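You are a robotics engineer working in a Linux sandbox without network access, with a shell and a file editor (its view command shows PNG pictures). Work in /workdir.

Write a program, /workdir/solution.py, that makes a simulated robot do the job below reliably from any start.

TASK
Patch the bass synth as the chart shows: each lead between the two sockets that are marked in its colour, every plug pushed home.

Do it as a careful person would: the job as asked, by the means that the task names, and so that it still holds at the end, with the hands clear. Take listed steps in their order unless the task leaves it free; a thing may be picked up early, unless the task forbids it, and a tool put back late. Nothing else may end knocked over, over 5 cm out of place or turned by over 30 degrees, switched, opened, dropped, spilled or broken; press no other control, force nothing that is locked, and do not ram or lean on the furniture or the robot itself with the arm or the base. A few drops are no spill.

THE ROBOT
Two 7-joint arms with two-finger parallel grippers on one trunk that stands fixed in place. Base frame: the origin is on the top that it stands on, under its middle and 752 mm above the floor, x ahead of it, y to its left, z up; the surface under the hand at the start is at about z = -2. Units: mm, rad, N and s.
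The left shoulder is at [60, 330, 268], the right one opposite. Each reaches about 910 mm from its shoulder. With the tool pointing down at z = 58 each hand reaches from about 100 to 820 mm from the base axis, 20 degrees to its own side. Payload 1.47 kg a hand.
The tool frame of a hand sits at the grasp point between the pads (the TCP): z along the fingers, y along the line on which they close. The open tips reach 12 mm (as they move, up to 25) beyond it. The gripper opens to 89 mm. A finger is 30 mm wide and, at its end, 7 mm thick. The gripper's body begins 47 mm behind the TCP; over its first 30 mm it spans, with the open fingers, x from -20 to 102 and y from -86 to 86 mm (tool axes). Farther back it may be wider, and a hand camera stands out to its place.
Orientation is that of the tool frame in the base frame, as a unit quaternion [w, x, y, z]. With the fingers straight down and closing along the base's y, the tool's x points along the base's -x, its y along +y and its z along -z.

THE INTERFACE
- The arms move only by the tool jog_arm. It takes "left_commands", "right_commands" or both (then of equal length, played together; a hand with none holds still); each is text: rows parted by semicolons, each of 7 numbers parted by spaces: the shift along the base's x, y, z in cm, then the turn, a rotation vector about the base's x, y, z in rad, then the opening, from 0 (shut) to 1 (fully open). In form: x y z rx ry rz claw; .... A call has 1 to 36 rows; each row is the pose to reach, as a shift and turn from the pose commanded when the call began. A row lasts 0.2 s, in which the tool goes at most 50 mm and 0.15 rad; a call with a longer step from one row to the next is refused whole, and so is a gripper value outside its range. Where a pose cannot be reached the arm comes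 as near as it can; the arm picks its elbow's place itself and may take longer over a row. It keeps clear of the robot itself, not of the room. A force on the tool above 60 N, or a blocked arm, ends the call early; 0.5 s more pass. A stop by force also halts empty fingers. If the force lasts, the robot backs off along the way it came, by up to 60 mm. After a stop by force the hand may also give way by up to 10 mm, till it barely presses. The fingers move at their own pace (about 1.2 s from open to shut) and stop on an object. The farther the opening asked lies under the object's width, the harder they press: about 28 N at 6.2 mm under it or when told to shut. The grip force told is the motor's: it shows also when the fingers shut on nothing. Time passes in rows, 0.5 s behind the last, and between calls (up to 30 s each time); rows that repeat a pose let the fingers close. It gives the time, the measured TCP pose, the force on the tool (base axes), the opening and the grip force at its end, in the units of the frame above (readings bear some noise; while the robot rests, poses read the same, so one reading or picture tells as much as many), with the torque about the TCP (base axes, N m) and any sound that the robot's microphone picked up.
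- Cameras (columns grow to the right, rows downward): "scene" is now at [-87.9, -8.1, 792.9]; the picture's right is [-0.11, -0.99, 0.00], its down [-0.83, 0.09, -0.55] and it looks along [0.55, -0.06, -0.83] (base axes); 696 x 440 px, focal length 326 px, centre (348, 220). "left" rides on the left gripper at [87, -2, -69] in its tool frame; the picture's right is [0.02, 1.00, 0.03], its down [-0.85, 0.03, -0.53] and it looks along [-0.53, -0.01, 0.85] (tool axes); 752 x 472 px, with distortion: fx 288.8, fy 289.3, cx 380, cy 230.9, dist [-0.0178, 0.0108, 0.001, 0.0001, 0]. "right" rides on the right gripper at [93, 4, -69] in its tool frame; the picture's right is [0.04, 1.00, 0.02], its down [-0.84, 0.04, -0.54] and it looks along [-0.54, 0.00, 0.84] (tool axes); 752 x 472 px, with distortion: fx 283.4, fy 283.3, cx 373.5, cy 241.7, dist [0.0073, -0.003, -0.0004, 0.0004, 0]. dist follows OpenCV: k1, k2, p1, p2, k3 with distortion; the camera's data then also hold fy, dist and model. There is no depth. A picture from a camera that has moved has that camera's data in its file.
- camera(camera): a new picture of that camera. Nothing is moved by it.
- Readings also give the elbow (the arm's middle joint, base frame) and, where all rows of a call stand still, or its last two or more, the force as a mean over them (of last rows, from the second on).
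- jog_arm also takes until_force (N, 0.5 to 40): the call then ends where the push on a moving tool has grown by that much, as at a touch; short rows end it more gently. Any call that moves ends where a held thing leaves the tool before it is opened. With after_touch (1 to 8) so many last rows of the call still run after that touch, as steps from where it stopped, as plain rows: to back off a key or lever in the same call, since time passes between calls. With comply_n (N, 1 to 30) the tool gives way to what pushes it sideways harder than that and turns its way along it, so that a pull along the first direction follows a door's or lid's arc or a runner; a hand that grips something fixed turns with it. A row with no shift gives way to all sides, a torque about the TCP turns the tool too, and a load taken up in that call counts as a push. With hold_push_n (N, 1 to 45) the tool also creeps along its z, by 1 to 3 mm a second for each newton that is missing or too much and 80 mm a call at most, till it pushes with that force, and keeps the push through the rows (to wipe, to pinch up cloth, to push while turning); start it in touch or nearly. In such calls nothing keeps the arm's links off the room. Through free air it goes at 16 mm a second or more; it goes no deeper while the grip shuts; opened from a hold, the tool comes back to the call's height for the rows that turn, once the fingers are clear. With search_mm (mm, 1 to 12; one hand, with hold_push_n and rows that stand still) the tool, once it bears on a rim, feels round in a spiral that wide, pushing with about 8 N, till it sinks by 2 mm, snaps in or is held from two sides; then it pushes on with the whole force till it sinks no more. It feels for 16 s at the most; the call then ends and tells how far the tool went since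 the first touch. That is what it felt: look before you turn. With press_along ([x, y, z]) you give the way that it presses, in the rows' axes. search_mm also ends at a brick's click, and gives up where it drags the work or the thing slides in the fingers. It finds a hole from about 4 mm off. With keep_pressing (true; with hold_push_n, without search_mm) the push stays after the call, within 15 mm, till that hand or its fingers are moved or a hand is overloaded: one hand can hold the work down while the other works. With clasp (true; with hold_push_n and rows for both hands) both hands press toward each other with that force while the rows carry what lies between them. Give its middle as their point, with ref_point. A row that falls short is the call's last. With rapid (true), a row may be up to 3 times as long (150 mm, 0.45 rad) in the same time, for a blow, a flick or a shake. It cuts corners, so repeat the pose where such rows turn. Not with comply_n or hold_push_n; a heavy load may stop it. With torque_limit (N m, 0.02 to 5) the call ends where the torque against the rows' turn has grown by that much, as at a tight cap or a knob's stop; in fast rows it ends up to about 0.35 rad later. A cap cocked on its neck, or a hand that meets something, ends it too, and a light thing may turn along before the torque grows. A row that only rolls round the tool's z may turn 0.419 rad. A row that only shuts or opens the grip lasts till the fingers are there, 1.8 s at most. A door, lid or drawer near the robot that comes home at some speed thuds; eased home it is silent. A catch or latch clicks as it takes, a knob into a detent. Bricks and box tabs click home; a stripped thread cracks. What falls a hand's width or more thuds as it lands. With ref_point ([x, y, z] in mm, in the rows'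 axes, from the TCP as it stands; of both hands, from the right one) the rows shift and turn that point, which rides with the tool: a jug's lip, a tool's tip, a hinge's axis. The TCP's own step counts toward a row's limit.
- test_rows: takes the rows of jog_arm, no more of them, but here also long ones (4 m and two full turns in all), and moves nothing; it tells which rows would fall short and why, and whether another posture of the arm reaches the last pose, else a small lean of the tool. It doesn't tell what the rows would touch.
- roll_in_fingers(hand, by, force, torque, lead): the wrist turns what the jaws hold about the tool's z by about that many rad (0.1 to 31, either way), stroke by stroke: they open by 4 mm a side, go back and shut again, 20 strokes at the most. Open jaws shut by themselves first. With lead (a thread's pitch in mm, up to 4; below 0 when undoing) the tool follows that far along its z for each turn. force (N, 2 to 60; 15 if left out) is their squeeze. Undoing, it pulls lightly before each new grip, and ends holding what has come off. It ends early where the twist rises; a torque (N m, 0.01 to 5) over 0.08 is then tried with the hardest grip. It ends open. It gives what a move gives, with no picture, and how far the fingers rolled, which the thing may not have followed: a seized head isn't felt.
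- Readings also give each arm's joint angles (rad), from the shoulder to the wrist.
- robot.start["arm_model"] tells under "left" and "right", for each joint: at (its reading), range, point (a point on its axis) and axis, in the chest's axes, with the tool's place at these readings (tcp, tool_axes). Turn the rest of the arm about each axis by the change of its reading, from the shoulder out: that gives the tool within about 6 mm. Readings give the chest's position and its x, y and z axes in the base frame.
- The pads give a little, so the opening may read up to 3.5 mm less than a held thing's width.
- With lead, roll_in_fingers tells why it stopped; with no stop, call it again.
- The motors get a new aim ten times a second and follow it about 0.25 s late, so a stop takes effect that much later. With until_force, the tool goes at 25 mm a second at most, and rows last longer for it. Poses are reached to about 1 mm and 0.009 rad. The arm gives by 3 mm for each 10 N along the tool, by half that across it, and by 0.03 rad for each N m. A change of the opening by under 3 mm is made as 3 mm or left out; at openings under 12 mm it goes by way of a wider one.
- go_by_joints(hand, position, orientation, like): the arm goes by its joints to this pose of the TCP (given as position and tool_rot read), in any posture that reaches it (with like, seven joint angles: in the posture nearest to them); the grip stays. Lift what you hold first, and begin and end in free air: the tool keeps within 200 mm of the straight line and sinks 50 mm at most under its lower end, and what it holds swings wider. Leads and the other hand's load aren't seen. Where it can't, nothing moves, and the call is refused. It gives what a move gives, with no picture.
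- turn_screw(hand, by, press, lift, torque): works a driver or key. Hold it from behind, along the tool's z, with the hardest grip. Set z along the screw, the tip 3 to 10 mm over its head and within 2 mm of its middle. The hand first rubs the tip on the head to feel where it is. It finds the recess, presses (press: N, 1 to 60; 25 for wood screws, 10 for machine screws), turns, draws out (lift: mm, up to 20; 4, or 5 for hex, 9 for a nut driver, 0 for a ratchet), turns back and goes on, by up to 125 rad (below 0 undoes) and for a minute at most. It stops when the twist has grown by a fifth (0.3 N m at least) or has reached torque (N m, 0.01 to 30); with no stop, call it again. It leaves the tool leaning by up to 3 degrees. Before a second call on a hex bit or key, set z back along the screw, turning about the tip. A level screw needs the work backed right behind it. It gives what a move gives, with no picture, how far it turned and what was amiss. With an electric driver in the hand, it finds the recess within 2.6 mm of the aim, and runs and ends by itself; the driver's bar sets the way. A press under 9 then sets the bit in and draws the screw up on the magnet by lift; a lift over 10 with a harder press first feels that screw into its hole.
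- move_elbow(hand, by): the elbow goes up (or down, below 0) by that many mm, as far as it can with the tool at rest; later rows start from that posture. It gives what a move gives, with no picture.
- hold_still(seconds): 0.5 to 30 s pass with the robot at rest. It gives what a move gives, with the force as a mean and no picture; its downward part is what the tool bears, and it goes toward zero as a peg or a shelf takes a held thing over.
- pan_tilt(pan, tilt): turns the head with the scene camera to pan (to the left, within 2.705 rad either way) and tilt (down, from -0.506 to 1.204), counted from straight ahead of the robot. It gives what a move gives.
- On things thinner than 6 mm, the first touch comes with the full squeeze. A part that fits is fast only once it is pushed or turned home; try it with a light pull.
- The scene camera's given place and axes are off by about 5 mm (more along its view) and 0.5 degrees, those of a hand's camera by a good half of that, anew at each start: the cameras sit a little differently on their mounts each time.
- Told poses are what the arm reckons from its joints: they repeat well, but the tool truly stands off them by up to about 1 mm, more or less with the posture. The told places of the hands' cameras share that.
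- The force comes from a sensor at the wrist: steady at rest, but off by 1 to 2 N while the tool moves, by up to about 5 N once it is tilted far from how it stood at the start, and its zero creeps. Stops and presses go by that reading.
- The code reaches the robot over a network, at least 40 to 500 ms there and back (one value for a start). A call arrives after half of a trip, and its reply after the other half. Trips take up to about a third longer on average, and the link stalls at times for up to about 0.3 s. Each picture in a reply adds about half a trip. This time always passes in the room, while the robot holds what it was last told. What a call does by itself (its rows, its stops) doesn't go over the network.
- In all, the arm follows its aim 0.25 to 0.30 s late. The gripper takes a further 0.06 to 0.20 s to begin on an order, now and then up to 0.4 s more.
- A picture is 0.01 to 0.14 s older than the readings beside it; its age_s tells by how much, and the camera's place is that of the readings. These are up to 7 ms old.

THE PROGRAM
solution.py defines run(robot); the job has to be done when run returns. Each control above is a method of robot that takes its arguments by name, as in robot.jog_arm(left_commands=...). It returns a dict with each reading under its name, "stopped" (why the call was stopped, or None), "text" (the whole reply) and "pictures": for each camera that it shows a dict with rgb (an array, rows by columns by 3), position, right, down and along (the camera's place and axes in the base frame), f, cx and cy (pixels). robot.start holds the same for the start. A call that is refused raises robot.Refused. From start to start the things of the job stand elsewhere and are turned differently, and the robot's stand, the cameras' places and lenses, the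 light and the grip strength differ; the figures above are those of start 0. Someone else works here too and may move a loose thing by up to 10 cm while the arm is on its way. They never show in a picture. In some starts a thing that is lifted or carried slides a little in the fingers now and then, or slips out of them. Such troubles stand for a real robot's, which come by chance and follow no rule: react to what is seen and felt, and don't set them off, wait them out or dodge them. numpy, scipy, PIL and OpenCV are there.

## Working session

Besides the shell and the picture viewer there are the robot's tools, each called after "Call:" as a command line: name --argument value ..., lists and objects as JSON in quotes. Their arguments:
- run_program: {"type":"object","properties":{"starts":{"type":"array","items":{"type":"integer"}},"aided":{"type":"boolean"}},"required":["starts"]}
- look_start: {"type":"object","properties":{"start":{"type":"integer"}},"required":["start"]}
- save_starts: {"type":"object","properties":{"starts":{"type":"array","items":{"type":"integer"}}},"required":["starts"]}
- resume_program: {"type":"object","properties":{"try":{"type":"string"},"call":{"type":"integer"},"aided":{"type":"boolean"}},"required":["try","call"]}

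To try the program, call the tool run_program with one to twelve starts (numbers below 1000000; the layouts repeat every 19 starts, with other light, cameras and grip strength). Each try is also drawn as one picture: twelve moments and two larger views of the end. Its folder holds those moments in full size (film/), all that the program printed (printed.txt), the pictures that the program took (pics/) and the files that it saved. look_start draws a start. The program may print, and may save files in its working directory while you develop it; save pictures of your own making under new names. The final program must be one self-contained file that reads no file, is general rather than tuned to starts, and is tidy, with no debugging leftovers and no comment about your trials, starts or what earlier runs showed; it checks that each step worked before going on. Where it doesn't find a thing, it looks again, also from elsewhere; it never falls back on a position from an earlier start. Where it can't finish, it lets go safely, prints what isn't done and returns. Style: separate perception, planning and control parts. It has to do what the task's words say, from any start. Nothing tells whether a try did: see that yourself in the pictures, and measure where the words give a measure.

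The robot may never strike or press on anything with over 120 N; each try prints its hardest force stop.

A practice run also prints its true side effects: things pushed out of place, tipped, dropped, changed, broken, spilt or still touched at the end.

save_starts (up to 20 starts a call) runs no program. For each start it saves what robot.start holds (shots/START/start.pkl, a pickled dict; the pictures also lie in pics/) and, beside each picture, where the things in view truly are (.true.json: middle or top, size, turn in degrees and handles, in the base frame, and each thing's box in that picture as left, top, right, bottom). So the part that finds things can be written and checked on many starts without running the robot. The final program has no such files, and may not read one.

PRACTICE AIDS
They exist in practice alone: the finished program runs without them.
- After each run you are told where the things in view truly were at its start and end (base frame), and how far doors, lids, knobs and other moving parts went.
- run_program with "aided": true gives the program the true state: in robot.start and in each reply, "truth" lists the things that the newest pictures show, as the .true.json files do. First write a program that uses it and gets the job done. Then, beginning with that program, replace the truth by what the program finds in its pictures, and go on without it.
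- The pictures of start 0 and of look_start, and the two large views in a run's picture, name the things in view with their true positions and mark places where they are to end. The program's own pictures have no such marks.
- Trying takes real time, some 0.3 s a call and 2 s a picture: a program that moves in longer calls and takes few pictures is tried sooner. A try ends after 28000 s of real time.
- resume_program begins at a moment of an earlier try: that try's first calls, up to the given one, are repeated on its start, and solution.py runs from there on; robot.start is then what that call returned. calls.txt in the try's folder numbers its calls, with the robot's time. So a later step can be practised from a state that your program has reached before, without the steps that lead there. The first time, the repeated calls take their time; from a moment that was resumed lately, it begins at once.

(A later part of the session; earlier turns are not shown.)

```bash
cd /workdir && cat src/60_job.py; cat t4.py; cat exp/dbg.py; cat mk.sh build.sh ed.py
```

```text
class Lead:
    """Gets one lead into its sockets, choosing each step by where its two plugs are."""

    SETBACKS = 12
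    # Where a lead is looked for, in panel coordinates.
    PLACES = [(v, side * u) for v, u in ((-70, 290), (-170, 420), (-50, 60), (20, 400), (-260, 280))
              for side in (1, -1)]

    def __init__(self, arms, world, panel, colour, last_seen):
        self.arms, self.world, self.colour, self.last_seen = arms, world, colour, last_seen
        self.sockets = world.chart.patch[colour]
        self.steps = Handling(world, panel, colour)

    def patch(self):
        setbacks = 0
        while not self.world.home.issuperset(self.sockets) and setbacks < self.SETBACKS:
            try:
                self.next_step()
            except Setback as setback:
                print(f"{self.colour} lead: {setback}")
                setbacks += 1
                self.withdraw()

    def next_step(self):
        world, steps = self.world, self.steps
        holders = sorted((arm for arm in self.arms if arm.held), key=lambda arm: arm.pose.p[2])
        empty = [socket for socket in self.sockets if socket not in world.filled]
        filled = sorted(world.filled.intersection(self.sockets), key=lambda socket: socket in world.home)
        if not empty:
            arm = self.arm_for(filled[0])
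            arm.other.park()
            steps.push_home(arm, filled[0], steps.reach_round(arm, filled[0]))
            steps.back_out(arm)
        elif len(holders) == len(empty):
            self.plug_in(holders, empty)
        elif holders and steps.misses[holders[0]] > 2:
            self.set_down(holders[0])
        elif holders:
            steps.hand_over(holders[0], self.first_of(empty, holders[0].other))
        elif filled:
            steps.pull_out(self.arm_for(filled[0]), filled[0])
        else:
            steps.pick_up(*self.find_loose_plug())

    @staticmethod
    def first_of(sockets, arm):
        """The front socket is filled first; else the one on the arm's side."""
        return max(sockets, key=lambda socket: (socket[0], arm.sign * socket[1]))

    def arm_for(self, socket):
        """The arm on whose side of the panel the socket is."""
        return max(self.arms, key=lambda arm: arm.sign * (socket[1] - 3 + self.world.synth.origin[1] / 1000))

    def plug_in(self, holders, empty):
        arm, steps = holders[0], self.steps
        socket = self.first_of(empty, arm)
        for holder in holders:
            if not can_insert(holder.held) or steps.misses[holder] > 2:
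                return steps.hand_back(holder, socket) if holder.other.held else self.set_down(holder)
        if not arm.other.held:
            arm.other.park()
        steps.push_home(arm, socket, steps.insert(arm, socket, self.tether()))
        steps.back_out(arm)

    def tether(self):
        """The point to which the cord ties the free plug once the other is in, and how far it reaches from there."""
        for socket in self.world.filled.intersection(self.sockets):
            return self.world.synth.upright(socket, 40).centre, 0.78 * CORD * self.world.scale
        return None

    def set_down(self, arm):
        tether = self.tether()
        course = arm.travel(arm.planner.set_downs(arm.held, tether or (self.last_seen, 600)), tether)
        arm.ease(course.poses[1])
        self.steps.let_go(arm)
        arm.ease(course.poses[0])

    def find_loose_plug(self):
        """Look over one place after another until a plug shows that can be taken; gives the arm and its courses."""
        places = self.world.synth.point(self.PLACES, -CASE_HEIGHT)
        for place in sorted(places, key=lambda place: norm(place - self.last_seen)):
            arm = max(self.arms, key=lambda arm: arm.sign * place[1])
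            arm.other.park()
            arm.rise()
            arm.grip(FULL_OPENING)
            views = []
            for shift in np.outer([1, -1], [30, 45 * arm.sign, 0]):
                with suppress(Setback):
                    facings = arm.sign * np.array([0, -25, 25, 60, -60])
                    arm.travel(arm.planner.viewpoints(place + shift, [340, 380, 440], facings, [20, 10]))
                    views.append(arm.look())
            if views:
                self.steps.follow_synth(*views)
                plugs = self.steps.finder(*views).lying()[:2]
                plugs = [plug for plug in plugs if plug.quality > max(0.6, plugs[0].quality - 0.2)]
                if courses := arm.planner.grasps(plugs, views, self.steps.tried):
                    self.last_seen = place
                    return arm, courses
        raise Setback("no plug shows that a hand can take")

    def withdraw(self):
        """After a setback, bring the hands up out of the things."""
        for arm in sorted(self.arms, key=lambda arm: arm.pose.p[2]):
            with suppress(Setback):
                arm.rise()


def next_colour(world, colours):
    """The lead whose plugs will stand in the way of the fewest sockets still to be filled; front sockets first."""
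    patch = world.chart.patch

    def hindered(colour):
        waiting = {socket for other in colours if other != colour for socket in patch[other]}
        return sum((1, col) in waiting for row, col in patch[colour] if row == 0)

    return min(colours, key=lambda colour: (hindered(colour), -sum(row for row, _ in patch[colour]), min(patch[colour])))


def run(robot):
    world = World(table=0.0)
    arms = both_arms(robot, world)
    views = Survey(robot, arms, world).run()
    panel = PanelPrint(views, world.synth)
    colours = list(world.chart.patch)
    while colours:
        colour = next_colour(world, colours)
        colours.remove(colour)
        points = np.concatenate([lead_points(view, colour, world.synth) for view in views])
        Lead(arms, world, panel, colour, np.median(points, 0) if len(points) else world.synth.origin).patch()
from off import *
W=worlds()
for k in map(int,sys.argv[1:]):
    w=W[k]; w.filled=set(); vs,_=run_views(glob.glob(f'runs/01[12]_start{k}')[-1],'*run')
    cols=list(HUES)
    while cols:
        c=next_colour(w,cols); cols.remove(c)
        arms=fake_arms(k,w); A=arms[0] if c in('blue','orange','purple') else arms[1]; B=A.other
        V=[v for v in vs if v.side==A.side]
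        if not V: continue
        t=time.time()
        ps=PlugFinder(V,c,w).lying()[:2]
        def go(arm,cs,tether=None,stay=False):
            for strict,c in itertools.product((1,0),arm.ranked(cs)[:8]):
                st=arm.planner.route(arm.q,c.first,tether,strict)
                if st is not None:
                    s='%.1f/d%.1f/%d%s'%(c.cost,joint_distance(c.first,arm.q),len(st),'' if strict else 'L'); arm.q,arm.pose=(c.first,c.poses[0]) if stay else (c.last,c.poses[-1]); return c,s
            raise Setback(str(len(cs)))
        def to(arm,pose):
            q,ok=arm.kinematics.solve([pose],arm.q[None]); arm.q,arm.pose=q[0],pose
            if not ok[0]: out.append('UNREACH')
        def park(a): P=fake_arms(k,w)[a.sign<0]; a.q,a.pose,a.held=P.q,P.pose,None
        out=[]
        try:
            g,s=go(A,A.planner.grasps(ps,V,[]),stay=True); h=A.held=g.detail.held; out+=['g',s,'%.0f'%np.degrees(np.arctan2(h.axis[2],h.axis[0]))]
            while True:
                so=Lead.first_of(w.chart.patch[c],B); s2=[x for x in w.chart.patch[c] if x!=so][0]; spot=catching_spot(w.synth,so)
                out+=['d']; d,s=go(A,A.planner.dangles(A.held,A.pose,spot)); out+=[s]
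                w.hanging=spot
                out+=['c']; b,s=go(B,B.planner.catches(spot,so),stay=True); to(B,b.poses[2]); B.held=CATCH_SEAT; out+=[s,'%.0f'%(b.detail-w.synth.yaw)]; w.hanging=None
                if can_insert(A.held): break
                paths = [spot + np.array([[ahead, 210 * A.sign, 190], [0, 60 * A.sign, 45]]) for ahead in (70, 20)]
                out+=['SWAP']; d,s=go(A,A.planner.carries(A.held,A.pose,paths),(B.pose.p,337),True); out+=[s]
                d,s=go(B,B.planner.dangles(B.held,B.pose,spot),(A.pose.p,337)); out+=[s]; park(A); A,B=B,A
            cs=B.ranked(B.planner.insertions(B.held,so)); path=np.array([p.p for p in [B.pose]+cs[0].poses])
            out+=['e']; e,s=go(A,A.planner.escorts(A.held,A.pose,path,cs[0].detail),(B.pose.p,CORD),True); out+=[s]
            out+=['B']; b,s=go(B,cs); out+=[s]; A.q,A.pose=e.last,e.poses[-1]; w.filled.add(so); park(B)
            out+=['A']; b,s=go(A,A.planner.insertions(A.held,s2),(w.synth.upright(so,40).centre,290)); out+=[s,'%.0f'%(b.detail-w.synth.yaw)]
        except Setback as e: out+=['FAIL',e]; w.hanging=None
        w.filled|=set(w.chart.patch[c])
        print(k,c[0],*out,flush=True)


# ---- development instrumentation (not part of the final program)
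import pickle, time, sys, traceback
np.set_printoptions(suppress=True, precision=1, linewidth=200)
LOG = open("log.txt", "w")
def log(*a):
    print(*a, file=LOG, flush=True)
CALLS = [0]
class Spy:
    def __init__(s, robot):
        s._r = robot; s.start = robot.start; s.Refused = robot.Refused
    def __getattr__(s, name):
        def call(**k):
            CALLS[0] += 1
            who = '<'.join([f.name for f in traceback.extract_stack()[-2:-8:-1] if f.name not in ('jog', 'move', 'ease', '_call', '<genexpr>', 'after', 'plug_in', 'wrapped', 'next_step', 'patch', 'run')][:3])
            how = {a: b for a, b in k.items() if a not in ('left_commands', 'right_commands', 'hand', 'position', 'orientation', 'like', 'press_along')}
            try:
                r = getattr(s._r, name)(**k)
            except s.Refused as e:
                log(f'#{CALLS[0]}', who, 'REFUSED', e, np.array(k.get('position', [])), np.round(k.get('like', []), 2).tolist()); raise
            side = k.get('hand') or next((a[:-9] for a in k if a.endswith('_commands')), 'right'); oth = 'left' if side == 'right' else 'right'
            Spy.time = r.get('time_s', getattr(Spy, 'time', 0))
            if name != 'camera':
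                extra = [l.replace("; the commanded pose now lies on the row's line, as far along as the tool got", '').replace('the force on the tool changed by as much as was asked', 'FORCE')[:170] for l in r['text'].split('\n') if not l.startswith(('left_', 'right_', 'chest', 'head', 'time_s', 'left joints', 'right joints', 'truth', 'stops so far'))]
                q = np.array(r[side + '_joint angles'])
                log(f'#{CALLS[0]}', r['time_s'], side[0], who, r[side + '_position'], 'F', r[side + '_force'], 'w', r[side + '_gripper_width'], *(('q', q) if 'travel' in who else ()), *(('M', r[side + '_moment']) if 'rise' in who or r['stopped'] else ()), *(('other', r[oth + '_position'], r[oth + '_force']) if oth + '_commands' in k or norm(np.array(r[oth + '_force'])) > 2.5 else ()),
                    'dq %.2f' % abs(q - k['like']).max() if 'like' in k else '', how or '', extra or '')
            else:
                Spy.last = r
            return r
        return call
_look = Arm.look
def look(self):
    v = _look(self); w = self.planner.world
    who = [f.name for f in traceback.extract_stack()[:-1] if f.name[0] != '<'][-1]
    v.name = f'v{CALLS[0]:04d}_{who}'
    pickle.dump(dict(pic=Spy.last['pictures'][self.side], side=self.side, tool=(self.pose.p, self.pose.R), width=self.width, seat=self.calibration.seat, gains=self.calibration.gains, hues=self.calibration.hues,
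                     synth=w.synth and (w.synth.origin, w.synth.yaw, w.synth.scale), table=w.table, filled=set(w.filled), time=Spy.time, q=self.q, held=self.held and (self.held.centre, self.held.axis),
                     chart=w.chart and (w.chart.frame.p, w.chart.frame.R, w.chart.pitch, w.chart.patch), truth=Spy.last.get('truth')), open(v.name + '.pkl', 'wb'))
    log('   pic', v.name, Spy.time)
    return v
Arm.look = look
def show(x):
    if isinstance(x, Plug): return 'Plug(%s %s q%.2f)' % (x.centre, np.round(x.axis, 2).tolist(), x.quality)
    if isinstance(x, Synth): return 'Synth(%s %.1f)' % (x.origin, x.yaw)
    if isinstance(x, Grasp): return 'Grasp(%s lean %.0f roll %d)' % (show(x.plug), np.degrees(np.arctan2(x.held.axis[2], x.held.axis[0])), x.roll)
    if isinstance(x, Course): return 'Course(cost %.1f %s q %s z %s)' % (x.cost, show(x.detail), x.first, x.poses[0].R[:, 2])
    if isinstance(x, (list, tuple)): return '[' + ' '.join(map(show, x)) + ']' if len(x) < 5 else f'<{len(x)}>'
    if isinstance(x, (float, np.floating)): return '%.2f' % x
    if isinstance(x, (View, Pose)) or callable(x): return ''
    if isinstance(x, Arm): return x.side
    return str(x)
def trace(cls, name, args=False):
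    f = getattr(cls, name, None)
    if f is None: return
    def wrapped(self, *a, **k):
        try: r = f(self, *a, **k)
        except Setback as e:
            log('   !!', name, e); raise
        if name != 'next_step': log('   >', name, *(map(show, a) if args else ()), '=', show(r))
        return r
    setattr(cls, name, wrapped)
for n in ('lying', 'again', 'hanging'): trace(PlugFinder, n, n == 'hanging')
_shifted = PlugFinder.shifted
def shifted(self, plug, d, sp):
    r = _shifted(self, plug, d, sp); log('   > shifted', np.array(d) @ (r.centre - plug.centre), 'q%.2f' % r.quality); return r
PlugFinder.shifted = shifted
trace(PanelPrint, 'locate'); trace(Arm, 'travel'); trace(Handling, 'gap_under', True); trace(Lead, 'next_step')
_patch = Lead.patch
def patch(self):
    log('=====', self.colour); r = _patch(self); print(self.colour, 'done' if self.world.home.issuperset(self.sockets) else 'NOT DONE', CALLS[0], Spy.time); return r
Lead.patch = patch
def scene(robot, tag):
    r = robot.camera(camera='scene'); cv2.imwrite(f'v{CALLS[0]:04d}_{tag}_scene.png', np.array(r['pictures']['scene']['rgb'], np.uint8)[..., ::-1])
_ease = Arm.ease
def ease(self, *a, **k):
    ok = _ease(self, *a, **k)
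    if not ok:
        text = self.text
        for a in (self, self.other):
            if not a.parked: a.look()
        scene(self.robot, 'ease'); self.text = text
    return ok
Arm.ease = ease
_run = run
def run(robot):
    t = time.time()
    try: _run(Spy(robot))
    except Exception: log(traceback.format_exc()); print(traceback.format_exc()[-400:])
    print('real %.0f s, cpu %.0f s' % (time.time() - t, time.process_time()))
sh build.sh; cat lib.py $1 exp/dbg.py > solution.py; python3 -m py_compile solution.py
cat src/[0-9]*.py > lib.py
def sub(f,a,b,n=1):
    f='src/'+f; s=open(f).read(); assert a in s,(f,a); open(f,'w').write(s.replace(a,b,n))
def between(f,a,b,new):
    f='src/'+f; s=open(f).read(); i=s.index(a); j=s.index(b,i+1) if b else len(s); open(f,'w').write(s[:i]+new+s[j:])
```

```bash
cd /workdir && cat src/13_plugs.py; cat exp/e7.py; cat off.py lg.py seg.sh tl.py; nproc; ls runs | tail -20
```

```text
# Points of a plug's coloured outline from the middle of its barrel: along, across, the edge's taper there, and the
# weights for a free plug and for a gripped one, whose sides are mirrored in the pads.
PLUG_SIDES = np.array([(t, s * r, *rest) for s in (1, -1) for t, r, *rest in (
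    (11, 7, 0, 1, 0), (6, 7, 0, 1, 0), (0, 7, 0, 1, 0), (-5, 7, 0, 1, 0), (-10, 7, 0, 1, 0), (-14.3, 6.15, 1, 1, 0),
    (-15.1, 5.35, 2, 1, 2), (-18.5, 4.15, 0, 0.8, 0.5), (-21, 3.8, 0, 0.8, 0.5), (-24, 3.35, 0, 0.8, 0.5),
    (-25.9, 2.7, 9, 0, 2))])
PLUG_END = np.array([(14, s * r, *rest) for s in (1, -1) for r, *rest in ((5.5, 1.3, 0), (4, 1.3, 1), (1.5, 1.3, 2))])


def outline_match(view, layer, centres, axes, scale, reach, gripped):
    """From 0 to 1: how well the layer has edges along the outlines of plugs so placed."""
    centres, axes = centres[:, None], axes[:, None]
    sight = unit(centres + scale * BARREL / 2 * axes - view.camera.p)
    slant = (sight * axes).sum(-1, keepdims=True)
    across, ahead = unit(np.cross(axes, sight)), unit(axes - slant * sight)
    t, r, taper, *side_weights = PLUG_SIDES.T[..., None]
    sides, side_normals = t * axes + r * across, unit(np.sign(r) * across - taper * ahead)
    t, r, *end_weights = PLUG_END.T[..., None]
    bulge = -np.sign(slant) * unit(sight - slant * axes) * np.sqrt(BARREL_RADIUS ** 2 - r ** 2)
    points = centres + scale * np.concatenate([sides, t * axes + r * across + bulge], 1)
    reach = reach * np.maximum(1, 1.15 * view.depth(centres) / view.focal[0])[..., None]
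    normals = reach * np.concatenate([side_normals, np.sign(t) * ahead], 1)
    contrast = view.sample(layer, points - normals) - view.sample(layer, points + normals)
    end_on = ramp(abs(slant).ravel(), 0.85, 1)
    return np.average(contrast, 1, np.r_[side_weights[gripped], end_weights[gripped]].ravel()) * (1 - 0.4 * end_on)


def slanting(yaw, rise):
    return heading(yaw) * np.cos(np.radians(rise)) + Z * np.sin(np.radians(rise))


def square_to(axis):
    """Two directions square to the axis and to each other."""
    return np.linalg.svd(axis[None])[2][1:]


class PlugFinder:
    """Finds plugs of one colour by fitting their outline to one or more pictures.

    A placing is a plug's centre and axis in one row.
    """

    def __init__(self, views, colour, world, gripped=False):
        self.views, self.colour, self.world, self.gripped = views, colour, world, gripped
        self.radius = BARREL_RADIUS * world.scale
        self.layers = [cv2.GaussianBlur(view.cover(colour), (0, 0), 0.8) for view in views]

    def lying(self):
        """The plugs that lie about, the clearest first."""
        plugs = []
        for view in self.views:
            for pixel in self._thick_spots(view):
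                if all(norm(view.pixel(plug.centre) - pixel) > 16 * view.focal[0] / view.depth(plug.centre)
                       for plug in plugs):
                    plug = self._settle(self._along_ray(view, pixel))
                    if plug.quality > 0.6 and self.world.distance(plug.centre) > 3:
                        plugs.append(plug)
        for plug in plugs:
            plug.quality -= 0.15 * (self._seen(plug.centre[None]).sum() < 2)
        plugs.sort(key=lambda plug: -plug.quality)
        return [plug for k, plug in enumerate(plugs) if all(norm(plug.centre - p.centre) > 11 for p in plugs[:k])]

    def again(self, plug):
        """A lying plug seen from nearer by."""
        axes = [turn(Z, yaw) @ plug.axis for yaw in range(-24, 25, 8)]
        plug = self._best(level_grid(plug.centre, 8, 2).reshape(-1, 3), axes)
        return self._polish(plug, [X, Y], [0.06 * np.cross(Z, plug.axis)])

    def hanging(self, around):
        """A plug that hangs on its cord near that point."""
        points = (level_grid(around, 100, 2.5)[..., None, :] + np.arange(-70, 71, 2.5)[:, None] * Z).reshape(-1, 3)
        for view in self.views:
            size = view.sample(self._thickness(view), points) * view.depth(points) / view.focal[0] / self.radius
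            points = points[(0.6 < size) & (size < 1.6)]
        axes = [-Z] + [slanting(yaw, -76) for yaw in range(0, 360, 60)]
        plug = self._best(np.vstack([around, points[::1 + len(points) // 3000]]), axes)
        return self._polish(plug, np.eye(3), 0.08 * square_to(plug.axis))

    def shifted(self, plug, directions, spans):
        """A plug that can only have shifted along the directions, by up to the spans."""
        shifts = np.array(list(itertools.product(*[np.arange(-span, span + 0.1) for span in spans])))
        return self._polish(self._best(plug.centre + shifts @ directions, [plug.axis]), 0.4 * np.array(directions))

    def ranged(self, plug):
        """A plug close before the camera; its size in the picture tells how far away it is."""
        sight = unit(plug.centre - self.views[0].camera.p)
        across = unit(np.cross(plug.axis, sight))
        plug = self.shifted(plug, [plug.axis, across], [12, 3])
        fits = [self._polish(Plug(plug.centre + farther * sight, plug.axis), [0.5 * plug.axis, 0.3 * across, sight])
                for farther in range(-12, 13, 4)]
        return max(fits, key=lambda fit: self._sharp_score(np.r_[fit.centre, fit.axis][None]))

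    def _seen(self, points):
        return np.array([(view.sample(view.open, points) > 0.5) & ~self.world.synth.hides(points, view.camera.p)
                         for view in self.views])

    def _score(self, placings, reach):
        centres, axes = placings[:, :3], unit(placings[:, 3:])
        seen = self._seen(centres)
        matches = [outline_match(view, layer, centres, axes, self.world.scale, reach, self.gripped)
                   for view, layer in zip(self.views, self.layers)]
        afloat = centres[:, 2] > self.world.floor(centres) + self.radius + 5
        return (matches * seen).sum(0) / np.maximum(seen.sum(0), 1 + afloat * (len(self.views) > 1))

    def _sharp_score(self, placings):
        return self._score(placings, 1.9) + self._score(placings, 0.7)

    def _best(self, centres, axes):
        placings = np.array([[*centre, *axis] for centre in centres for axis in axes])
        return Plug(*np.split(placings[self._score(placings, 2.6).argmax()], 2))

    def _polish(self, plug, shifts, swings=np.zeros((0, 3))):
        """The best fit that steps of the centre and of the axis along the given vectors lead to."""
        start, steps = np.r_[plug.centre, plug.axis], block_diag(shifts, swings)
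        counts, _ = climb(lambda x: self._sharp_score(start + x @ steps), np.zeros(len(steps)), np.ones(len(steps)), 5)
        best = start + counts @ steps
        return Plug(best[:3], unit(best[3:]), self._score(best[None], 1.9)[0])

    def _settle(self, plug):
        """The best fit near this plug; it is taken to lie flat unless another placing fits clearly better."""
        if self._seen(plug.centre[None]).sum() > 1:
            plug = self._polish(plug, np.diag([1.5, 1.5, 2.5]), 0.14 * square_to(plug.axis))
        flat = Plug(np.r_[plug.centre[:2], self.world.floor(plug.centre) + self.radius], heading(azimuth(plug.axis)))
        flat = self._polish(flat, [2 * X, 2 * Y], [0.1 * np.cross(Z, flat.axis)])
        return flat if flat.quality > plug.quality - 0.04 or plug.centre[2] < flat.centre[2] + 3 else plug

    def _thickness(self, view):
        mask = (view.cover(self.colour) * view.open > 0.5).astype(np.uint8)
        return cv2.GaussianBlur(cv2.distanceTransform(mask, cv2.DIST_L2, cv2.DIST_MASK_PRECISE), (0, 0), 1)

    def _thick_spots(self, view):
        """Pixels where the colour is too wide for a cord."""
        thickness, spots = self._thickness(view), []
        for row, col in peaks(thickness[20:-20, 20:-20], 2.5, 10) + 20:
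            point = view.at_height([col, row], self.world.table + self.radius)
            size = thickness[row, col] * view.depth(point) / view.focal[0] / self.radius
            if 0.62 < size < 2 and self.world.synth.outside(point) < 560 and point[0] > 120:
                spots.append((-view.chroma[row, col], col, row))
        return [np.array(spot[1:]) for spot in sorted(spots)[:14]]

    def _along_ray(self, view, pixel):
        """The best of many placings along the ray through a pixel."""
        levels = self.world.table + self.radius + np.arange(0, 140, CASE_HEIGHT * self.world.scale / 16)
        centres = np.array([view.at_height(pixel, z) for z in levels])
        filled = np.array([other.sample(layer, centres) > 0.5 for other, layer in zip(self.views, self.layers)])
        likely = (filled | ~self._seen(centres)).all(0) & (self.world.distance(centres) > 0)
        likely[0] = True
        axes = [slanting(yaw, rise) for yaw in range(0, 360, 15) for rise in (0, 30, -30, -65)]
        placings = np.array([[*(centre + shift * axis), *axis]
                             for centre in centres[likely] for axis in axes for shift in (-7, -3.5, 0, 3.5, 7)])
        return Plug(*np.split(placings[self._score(placings, 2.6).argmax()], 2))


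def finger_room(views, plug):
    """The opening with which the fingers come down on the least cord beside a lying plug, and how much that is."""
    across = heading(azimuth(plug.axis) + 90)
    choices = []
    for opening, drawback in ((28, 0), (22, 0.02), (36, 0.03), (44, 0.06)):
        sides = np.outer([1, -1], opening / 2 + np.arange(-1, 10)).reshape(-1, 1, 1)
        points = plug.centre - 3 * Z + sides * across + np.arange(-16, 15, 2)[:, None] * plug.axis
        choices.append((drawback + np.min([view.sample(view.leads(), points) for view in views], 0).mean(), opening))
    return min(choices)[::-1]
Lead.SETBACKS=5
_p7=Lead.patch
def after(self):
    _p7(self)
    for a in self.arms:
        if a.held:
            try: self.set_down(a)
            except Setback: self.steps.let_go(a)
    try:
        arm=self.free_arm(self.world.synth.origin)
        arm.grip(89)
        arm.travel(arm.planner.viewpoints(self.world.synth.origin+40*Z,[330,360],arm.sign*np.array([170,190,150,120]),[0,-10]))
        arm.look()
    except Setback as e: print(e)
Lead.patch=after
import pickle,glob,sys,time,subprocess
subprocess.run('sh build.sh',shell=True)
from lib import *
from tl import tile
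np.set_printoptions(suppress=True, precision=1, linewidth=200)
def load(f):
    d=pickle.load(open(f,'rb'))
    v=View(d['pic'],d['side'],Pose(*d['tool']),d['width']); v.calibrate(Calibration(d['seat'],d['gains'],d.get('hues',HUES))); v.d=d; v.name=f; v.truth=d['truth']
    return v
def world_of(v):
    d=v.d
    w=World(d['table'],d['synth'] and Synth(*d['synth']),d['chart'] and Chart(Pose(*d['chart'][:2]),*d['chart'][2:]),set(d['filled']))
    return w
def start_of(k): return pickle.load(open(f'shots/{k}/start.pkl','rb'))
class Fake:
    class Refused(Exception): pass
    def __init__(s,k): s.start=start_of(k)
import json
def true_plugs(truth,scale=None):
    out=[]
    for t in truth or []:
        if 'plug' in t['name']:
            s=scale or t['size'][2]/70
            a=heading(t['yaw']-90.) if t.get('tilt',0)>80 else -Z
            out.append((t['name'].split()[0],Plug(np.array(t['centre'])-9*s*a,a),t.get('tilt',0)))
    return out
def start_truth(k): return json.load(open(f'shots/{k}/pics/000_scene.true.json'))['things']
def run_views(d,pat='*'):
    fs=sorted(glob.glob(f'{d}/v*.pkl')); cal={}; w=None
    for f in fs:
        if 'view_' in f: continue
        x=pickle.load(open(f,'rb'))
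        cal.setdefault(x['side'],Calibration(x['seat'],x['gains']))
        if w is None: w=world_of(load(f))
        if len(cal)==2: break
    vs=[load(f) for f in sorted(glob.glob(f'{d}/v{pat}.pkl'))]
    vs=[v for v in vs if v.side in cal]
    for v in vs: v.calibrate(cal[v.side])
    return vs,w
def draw(v,plugs,s=1,col=(255,0,255),im=None):
    im=v.rgb.copy() if im is None else im
    for p in plugs:
        n=unit(np.cross(p.axis,p.centre-v.camera.p))
        P=p.centre+s*np.array([t*p.axis+l*n for t,l in ((14,0),(44,0),(14,0),(14,7),(-14,7),(-26,0),(-14,-7),(14,-7),(14,0))])
        cv2.polylines(im,[(v.pixel(P)*16).round().astype(np.int32)],False,col,1,cv2.LINE_AA,4)
    return im
def crop(im,px,r=40,z=3):
    x,y=np.round(px).astype(int); im=np.pad(im,((r,r),(r,r),(0,0))); x=np.clip(x,0,im.shape[1]-2*r); y=np.clip(y,0,im.shape[0]-2*r)
    return cv2.resize(im[y:y+2*r,x:x+2*r],None,fx=z,fy=z,interpolation=cv2.INTER_CUBIC)
def grey(l): return np.repeat((np.clip(l,0,1)*255).astype(np.uint8)[...,None],3,2)
def worlds():
    import os
    if os.path.exists('v/worlds.pkl'): D=pickle.load(open('v/worlds.pkl','rb'))
    else:
        D={}
        for d in sorted(glob.glob('runs/01[12]_*')):
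            f=sorted(glob.glob(d+'/v*_run.pkl'))
            if f:
                x=pickle.load(open(f[0],'rb')); D[int(d.split('start')[1])]={k:x[k] for k in ('table','synth','chart','filled')}
        pickle.dump(D,open('v/worlds.pkl','wb'))
    class V: pass
    out={}
    for k in sorted(D):
        v=V(); v.d=D[k]; out[k]=world_of(v)
    return out
def fake_arms(k,w):
    arms=both_arms(Fake(k),w)
    for a in arms:
        pose=Pose(np.array([320.,480*a.sign,340]),attitude(0,0))
        q,ok=a.kinematics.solve([pose]*6,np.array(a.kinematics.seeds(pose,(0,))))
        a.q,a.pose=q[ok][0],pose
    return arms
import sys,re,numpy as np
# condensed: setbacks, synth moves, large forces
for d in sys.argv[1:]:
    print('##',d); last=None; n='0'
    for l in open(d+'/log.txt'):
        l=l.rstrip()
        m=re.match(r'#(\d+) ([\d.]+)?',l)
        if m: n=m.group(1)
        if l.startswith('====='): print(l,n)
        elif '!! next_step' in l or '!! step' in l: print('  ',n,l.strip().replace('next_step ',''))
        elif '> locate' in l:
            v=np.array([float(x) for x in re.findall(r'-?\d+\.\d*',l)])
            if last is None or np.linalg.norm(v[:2]-last[:2])>4 or abs(v[3]-last[3])>1.5: print('  ',n,'synth',v.tolist())
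            last=v
        elif m and ' F [' in l and 'push_home' not in l:
            f=np.array(eval(re.search(r' F (\[.*?\])',l).group(1)))
            if np.linalg.norm(f)>5 or 'heard' in l or 'left the' in l: print('  ',l[:60],f,l[l.find("['"):][:80] if "['" in l else '')
# seg.sh dir from to
awk -v a=$2 -v b=$3 '/^#[0-9]+/{n=substr($1,2)+0} n>=a && n<=b' $1/log.txt | grep -v '> travel = Course(cost [-0-9.]* None' | sed -e 's/ q \[[^]]*\]//' -e "s/'//g" -e 's/ dq [0-9.]*//' -e 's/<travel//' | cut -c1-${4:-170}
import pickle,cv2,numpy as np,sys
def tile(ims,cols,out,scale=1):
    h=max(i.shape[0] for i in ims); w=max(i.shape[1] for i in ims)
    ims=[np.pad(i,((0,h-i.shape[0]),(0,w-i.shape[1]),(0,0))) for i in ims]
    while len(ims)%cols: ims.append(np.zeros_like(ims[0]))
    im=np.vstack([np.hstack(ims[i:i+cols]) for i in range(0,len(ims),cols)])
    if scale!=1: im=cv2.resize(im,None,fx=scale,fy=scale,interpolation=cv2.INTER_CUBIC if scale>1 else cv2.INTER_AREA)
    cv2.imwrite(out,im[...,::-1])
def ld(f):
    if f.endswith('pkl'):
        d=pickle.load(open(f,'rb')); return np.array(d['pic']['rgb'] if 'pic' in d else d['rgb'],np.uint8)
    return cv2.imread(f)[...,::-1]
if __name__=='__main__':
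    ims=[]
    for f in sys.argv[3:]:
        i=ld(f).copy(); cv2.putText(i,'/'.join(f.split('/')[-2:]),(5,18),0,0.6,(255,0,255),2); ims.append(i)
    tile(ims,int(sys.argv[1]),'v/t.jpg',float(sys.argv[2]))
2
012_start0
012_start1
012_start10
012_start11
012_start2
012_start3
012_start4
012_start6
012_start8
012_start9
013_start0
013_start5
014_start0
014_start5
015_start0
015_start11
015_start2
015_start5
015_start7
015_start8
```

```bash
cd /workdir && cat src/10_view.py; sed -n 100,195p src/11_panel.py
```

```text
# ---------------------------------------------------------------- perception

class View:
    """One picture, freed of distortion, with the pose of its camera."""

    def __init__(self, picture, side=None, tool=None, opening=FULL_OPENING):
        self.focal = np.array([picture["f"], picture.get("fy", picture["f"])], float)
        self.middle = np.array([picture["cx"], picture["cy"]], float)
        self.rgb = np.ascontiguousarray(picture["rgb"], np.uint8)
        if "dist" in picture:
            lens = np.array([[self.focal[0], 0, self.middle[0]], [0, self.focal[1], self.middle[1]], [0, 0, 1]])
            maps = cv2.initUndistortRectifyMap(lens, np.array(picture["dist"], float), None, lens,
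                                               self.rgb.shape[1::-1], cv2.CV_32FC1)
            self.rgb = cv2.remap(self.rgb, *maps, cv2.INTER_CUBIC, borderMode=cv2.BORDER_REPLICATE)
        axes = np.array([picture["right"], picture["down"], picture["along"]], float).T
        self.told = Pose(np.array(picture["position"], float), Rotation.from_matrix(axes).as_matrix())
        self.side, self.tool = side, tool
        self.calibrate(Calibration())
        self.open = self._past_hand(opening)

    def calibrate(self, calibration):
        self.camera = calibration.correct(self.told)
        self.image = self.rgb.astype(np.float32) * calibration.gains.astype(np.float32)
        self.hue, self.saturation, self.value = cv2.split(cv2.cvtColor(self.image, cv2.COLOR_RGB2HSV))
        self.white = self.image.min(2)
        self.chroma = self.value - self.white
        self.hues, self._covers = calibration.hues, {}

    def _past_hand(self, opening):
        """1 where the camera's own hand is not in the way."""
        mask = np.ones(self.rgb.shape[:2], np.float32)
        if self.tool is not None:
            for block in hand_parts(opening)[:11]:
                corners = self.tool.to_base(block.reshape(-1, 3))
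                corners = corners[self.depth(corners) > 5]
                if len(corners) > 2:
                    cv2.fillConvexPoly(mask, cv2.convexHull(self.pixel(corners).round().astype(np.int32)), 0)
        return cv2.erode(mask, np.ones((11, 11), np.uint8), borderValue=0)

    def overlook(self, points):
        """Leave out the part of the picture that a convex thing with these points fills."""
        pixels = self.pixel(points[self.depth(points) > 20])
        if len(pixels) > 2:
            cv2.fillConvexPoly(self.open, cv2.convexHull(pixels.round().astype(np.int32)), 0)

    def depth(self, points):
        return (points - self.camera.p) @ self.camera.R[:, 2]

    def pixel(self, points, camera=None):
        local = (camera or self.camera).to_local(points)
        return local[..., :2] / np.maximum(local[..., 2:], 1e-3) * self.focal + self.middle

    def ray(self, pixels):
        flat = (np.asarray(pixels, float) - self.middle) / self.focal
        return unit(np.concatenate([flat, np.ones(flat.shape[:-1] + (1,))], -1) @ self.camera.R.T)

    def at_height(self, pixels, z):
        ray = self.ray(pixels)
        return self.camera.p + ray * ((z - self.camera.p[2]) / np.minimum(ray[..., 2], -1e-3))[..., None]

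    def sample(self, layer, points):
        """Values of a picture-sized layer where the points show, 0 beyond the picture."""
        return read_pixels(layer, self.pixel(points))

    def hue_match(self, colour):
        """1 where the hue is nearer to this lead's than to its neighbours' on the colour wheel."""
        gaps = [wrap(hue - self.hues[colour]) for name, hue in self.hues.items() if name != colour]
        above = min(min(g for g in gaps if g > 0) / 2, 26)
        below = min(min(-g for g in gaps if g < 0) / 2, 26)
        off = wrap(self.hue - self.hues[colour])
        return ramp(np.minimum(above - off, off + below), -2, 2)

    def cover(self, colour):
        """How much of each pixel something of a lead's colour fills."""
        if colour not in self._covers:
            tint = (self.chroma * self.hue_match(colour) * ramp(self.saturation, 0.15, 0.35)).astype(np.float32)
            window = np.ones((5, 5), np.uint8)
            vivid = ramp(cv2.dilate(self.saturation * (tint > 25), window), 0.42, 0.55)
            self._covers[colour] = vivid * ramp(tint / np.maximum(cv2.dilate(tint, window), 40), 0.15, 0.75)
        return self._covers[colour]

    def leads(self):
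        """How much of each pixel any lead fills."""
        if "any" not in self._covers:
            self._covers["any"] = np.max([self.cover(colour) for colour in HUES], 0)
        return self._covers["any"]


@dataclass
class Calibration:
    """A camera's true seat against the told one (in its own axes), and how it shows colours."""
    seat: np.ndarray = field(default_factory=lambda: np.zeros(6))
    gains: np.ndarray = field(default_factory=lambda: np.ones(3))
    hues: dict = field(default_factory=HUES.copy)

    def correct(self, told):
        twist = Rotation.from_rotvec(np.radians(self.seat[3:])).as_matrix()
        return Pose(told.to_base(self.seat[:3]), told.R @ twist)


def read_pixels(layer, pixels):
    return ndimage.map_coordinates(layer, [pixels[..., 1], pixels[..., 0]], order=1, output=np.float32)


def level_grid(centre, half, step):
    """A square of level points around the centre, indexed by x and then y."""
    ticks = np.arange(-half, half + step / 2, step)
    return centre + ticks[:, None, None] * X + ticks[None, :, None] * Y


def peaks(layer, least, spacing):
    """Indices of the local maxima, the strongest first."""
    found = np.argwhere((layer >= ndimage.maximum_filter(layer, 5)) & (layer > least))
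    kept = np.zeros((0, 2), int)
    for index in found[np.argsort(-layer[tuple(found.T)])][:2000]:
        if not len(kept) or norm(kept - index).min() > spacing:
            kept = np.vstack([kept, index])
    return kept


def triangulate(views, pixels):
    """The point nearest to the rays through one pixel of each view."""
    across = [np.eye(3) - np.outer(ray, ray) for ray in (v.ray(px) for v, px in zip(views, pixels))]
    return np.linalg.solve(sum(across), sum(m @ v.camera.p for m, v in zip(across, views)))


def climb(score, start, steps, rounds=7):
    """The parameters near `start` with the highest score, and that score; `score` takes many at once."""
    moves = np.array(list(itertools.product(*[(0, -1, 1) if step else (0,) for step in steps]))) * steps
    best, top = np.array(start, float), None
    for _ in range(3 * rounds):
        scores = score(best + moves)
        best, top = best + moves[scores.argmax()], scores.max()
        if scores.argmax() == 0:
            moves, rounds = moves * 0.6, rounds - 1
            if not rounds:
                break
    return best, top
    return np.median(colours.mean(1, keepdims=True) / colours, 0)


def lead_points(view, colour, synth):
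    """Points of the table beside the synth where something thin shows in a lead's colour."""
    points = level_grid(synth.point([-60, 0], -CASE_HEIGHT), 480, 2).reshape(-1, 3)
    v = synth.frame.to_local(points)[:, 0]
    points = points[(synth.outside(points) > 60) & (-200 < v) & (v < 80)]
    thin = cv2.morphologyEx(view.chroma, cv2.MORPH_TOPHAT, np.ones((21, 21), np.uint8)) > 50
    return points[view.sample(view.cover(colour) * view.open * thin * (view.saturation > 0.58), points) > 0.9]


def lead_hues(views, synth):
    """The hues in which a camera shows the leads that lie beside the synth."""
    hues = dict(HUES)
    for colour, usual in HUES.items():
        offs = []
        for view in views:
            columns, rows = view.pixel(lead_points(view, colour, synth)).round().astype(int).T
            offs += list(wrap(view.hue[rows, columns] - usual))
        if len(offs) > 30:
            hues[colour] = usual + float(np.clip(np.median(offs), -9, 9))
    return hues


class PanelPrint:
    """The look of the panel's rings and lettering, by which the synth is found again after it has moved."""

    STEP = 2.0
    PLACES = np.stack(np.meshgrid(np.arange(-88, 63, STEP), np.arange(-142, 143, STEP), indexing="ij"), -1)

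    def __init__(self, views, synth):
        points = synth.point(self.PLACES)
        shots = np.array([self._lettering(view, points, 1.0) for view in views])
        shots[:, 0] /= np.maximum(np.percentile(shots[:, 0] * shots[:, 1], 97, axis=(1, 2), keepdims=True), 20)
        self.look = np.ma.median(np.ma.masked_where(shots[:, 1] < 0.5, shots[:, 0]), 0).filled(0).astype(np.float32)

    @staticmethod
    def _layers(view, blur):
        plain = cv2.erode(view.open * (view.chroma < 45), np.ones((5, 5), np.uint8))
        bright = cv2.morphologyEx(view.white, cv2.MORPH_TOPHAT, np.ones((45, 45), np.uint8))
        return cv2.GaussianBlur(bright, (0, 0), blur), plain

    def _lettering(self, view, points, blur):
        return [view.sample(layer, points) for layer in self._layers(view, blur)]

    def locate(self, views, synth):
        """The synth as it stands now and how well its print matches there, from 0 to 1."""
        near, match = self._refine(views, synth)
        if match < 0.8:
            far, far_match = self._refine(views, self._search(views, synth))
            if far_match > max(match + 0.1, 0.72):
                return far, far_match
        return near, match

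    def _refine(self, views, synth):
        places, look = self.PLACES.reshape(-1, 2)[::3], cv2.GaussianBlur(self.look, (0, 0), 0.6).ravel()[::3]
        parts = []
        for view in views:
            bright, plain = self._layers(view, 1.2)
            points = synth.point(places)
            shown = (view.sample(plain, points) > 0.5) & (unit(view.camera.p - points)[:, 2] > 0.36)
            if shown.sum() > 150:
                parts.append((view, bright, places[shown], unit(look[shown] - look[shown].mean())))
        if not parts:
            return synth, 0.0

        def placed(x):
            return Synth(np.r_[x[:2], synth.origin[2]], x[2], synth.scale)

        def score(placings):
            matches = []
            for view, bright, shown, wanted in parts:
                seen = view.sample(bright, np.array([placed(x).point(shown) for x in placings]))
                matches.append(unit(seen - seen.mean(1, keepdims=True)) @ wanted)
            return np.average(matches, 0, [len(part[2]) for part in parts])

        best, match = climb(score, np.r_[synth.origin[:2], synth.yaw], [1.2, 1.2, 0.5], 5)
        return placed(best), match

    def _search(self, views, synth):
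        best, best_match = synth, 0.0
        look = cv2.GaussianBlur(self.look, (0, 0), 1.2)
        ticks = np.arange(-330, 331, self.STEP)
        places = np.stack(np.meshgrid(ticks, ticks, indexing="ij"), -1)
        layers = [np.multiply(*self._layers(view, 1.0)) for view in views]
        for twist in range(-24, 25, 3):
            turned = Synth(synth.origin, synth.yaw + twist, synth.scale)
            seen = np.max([view.sample(layer, turned.point(places)) for view, layer in zip(views, layers)], 0)
            seen = cv2.GaussianBlur(seen, (0, 0), 1.2)
            seen += 6 * (np.indices(seen.shape).sum(0) % 2)
            _, match, _, (col, row) = cv2.minMaxLoc(cv2.matchTemplate(seen, look, cv2.TM_CCOEFF_NORMED))
            if match > best_match:
                origin = turned.point(places[row, col] - self.PLACES[0, 0])
                best, best_match = Synth(origin, turned.yaw, synth.scale), match
        return best
```

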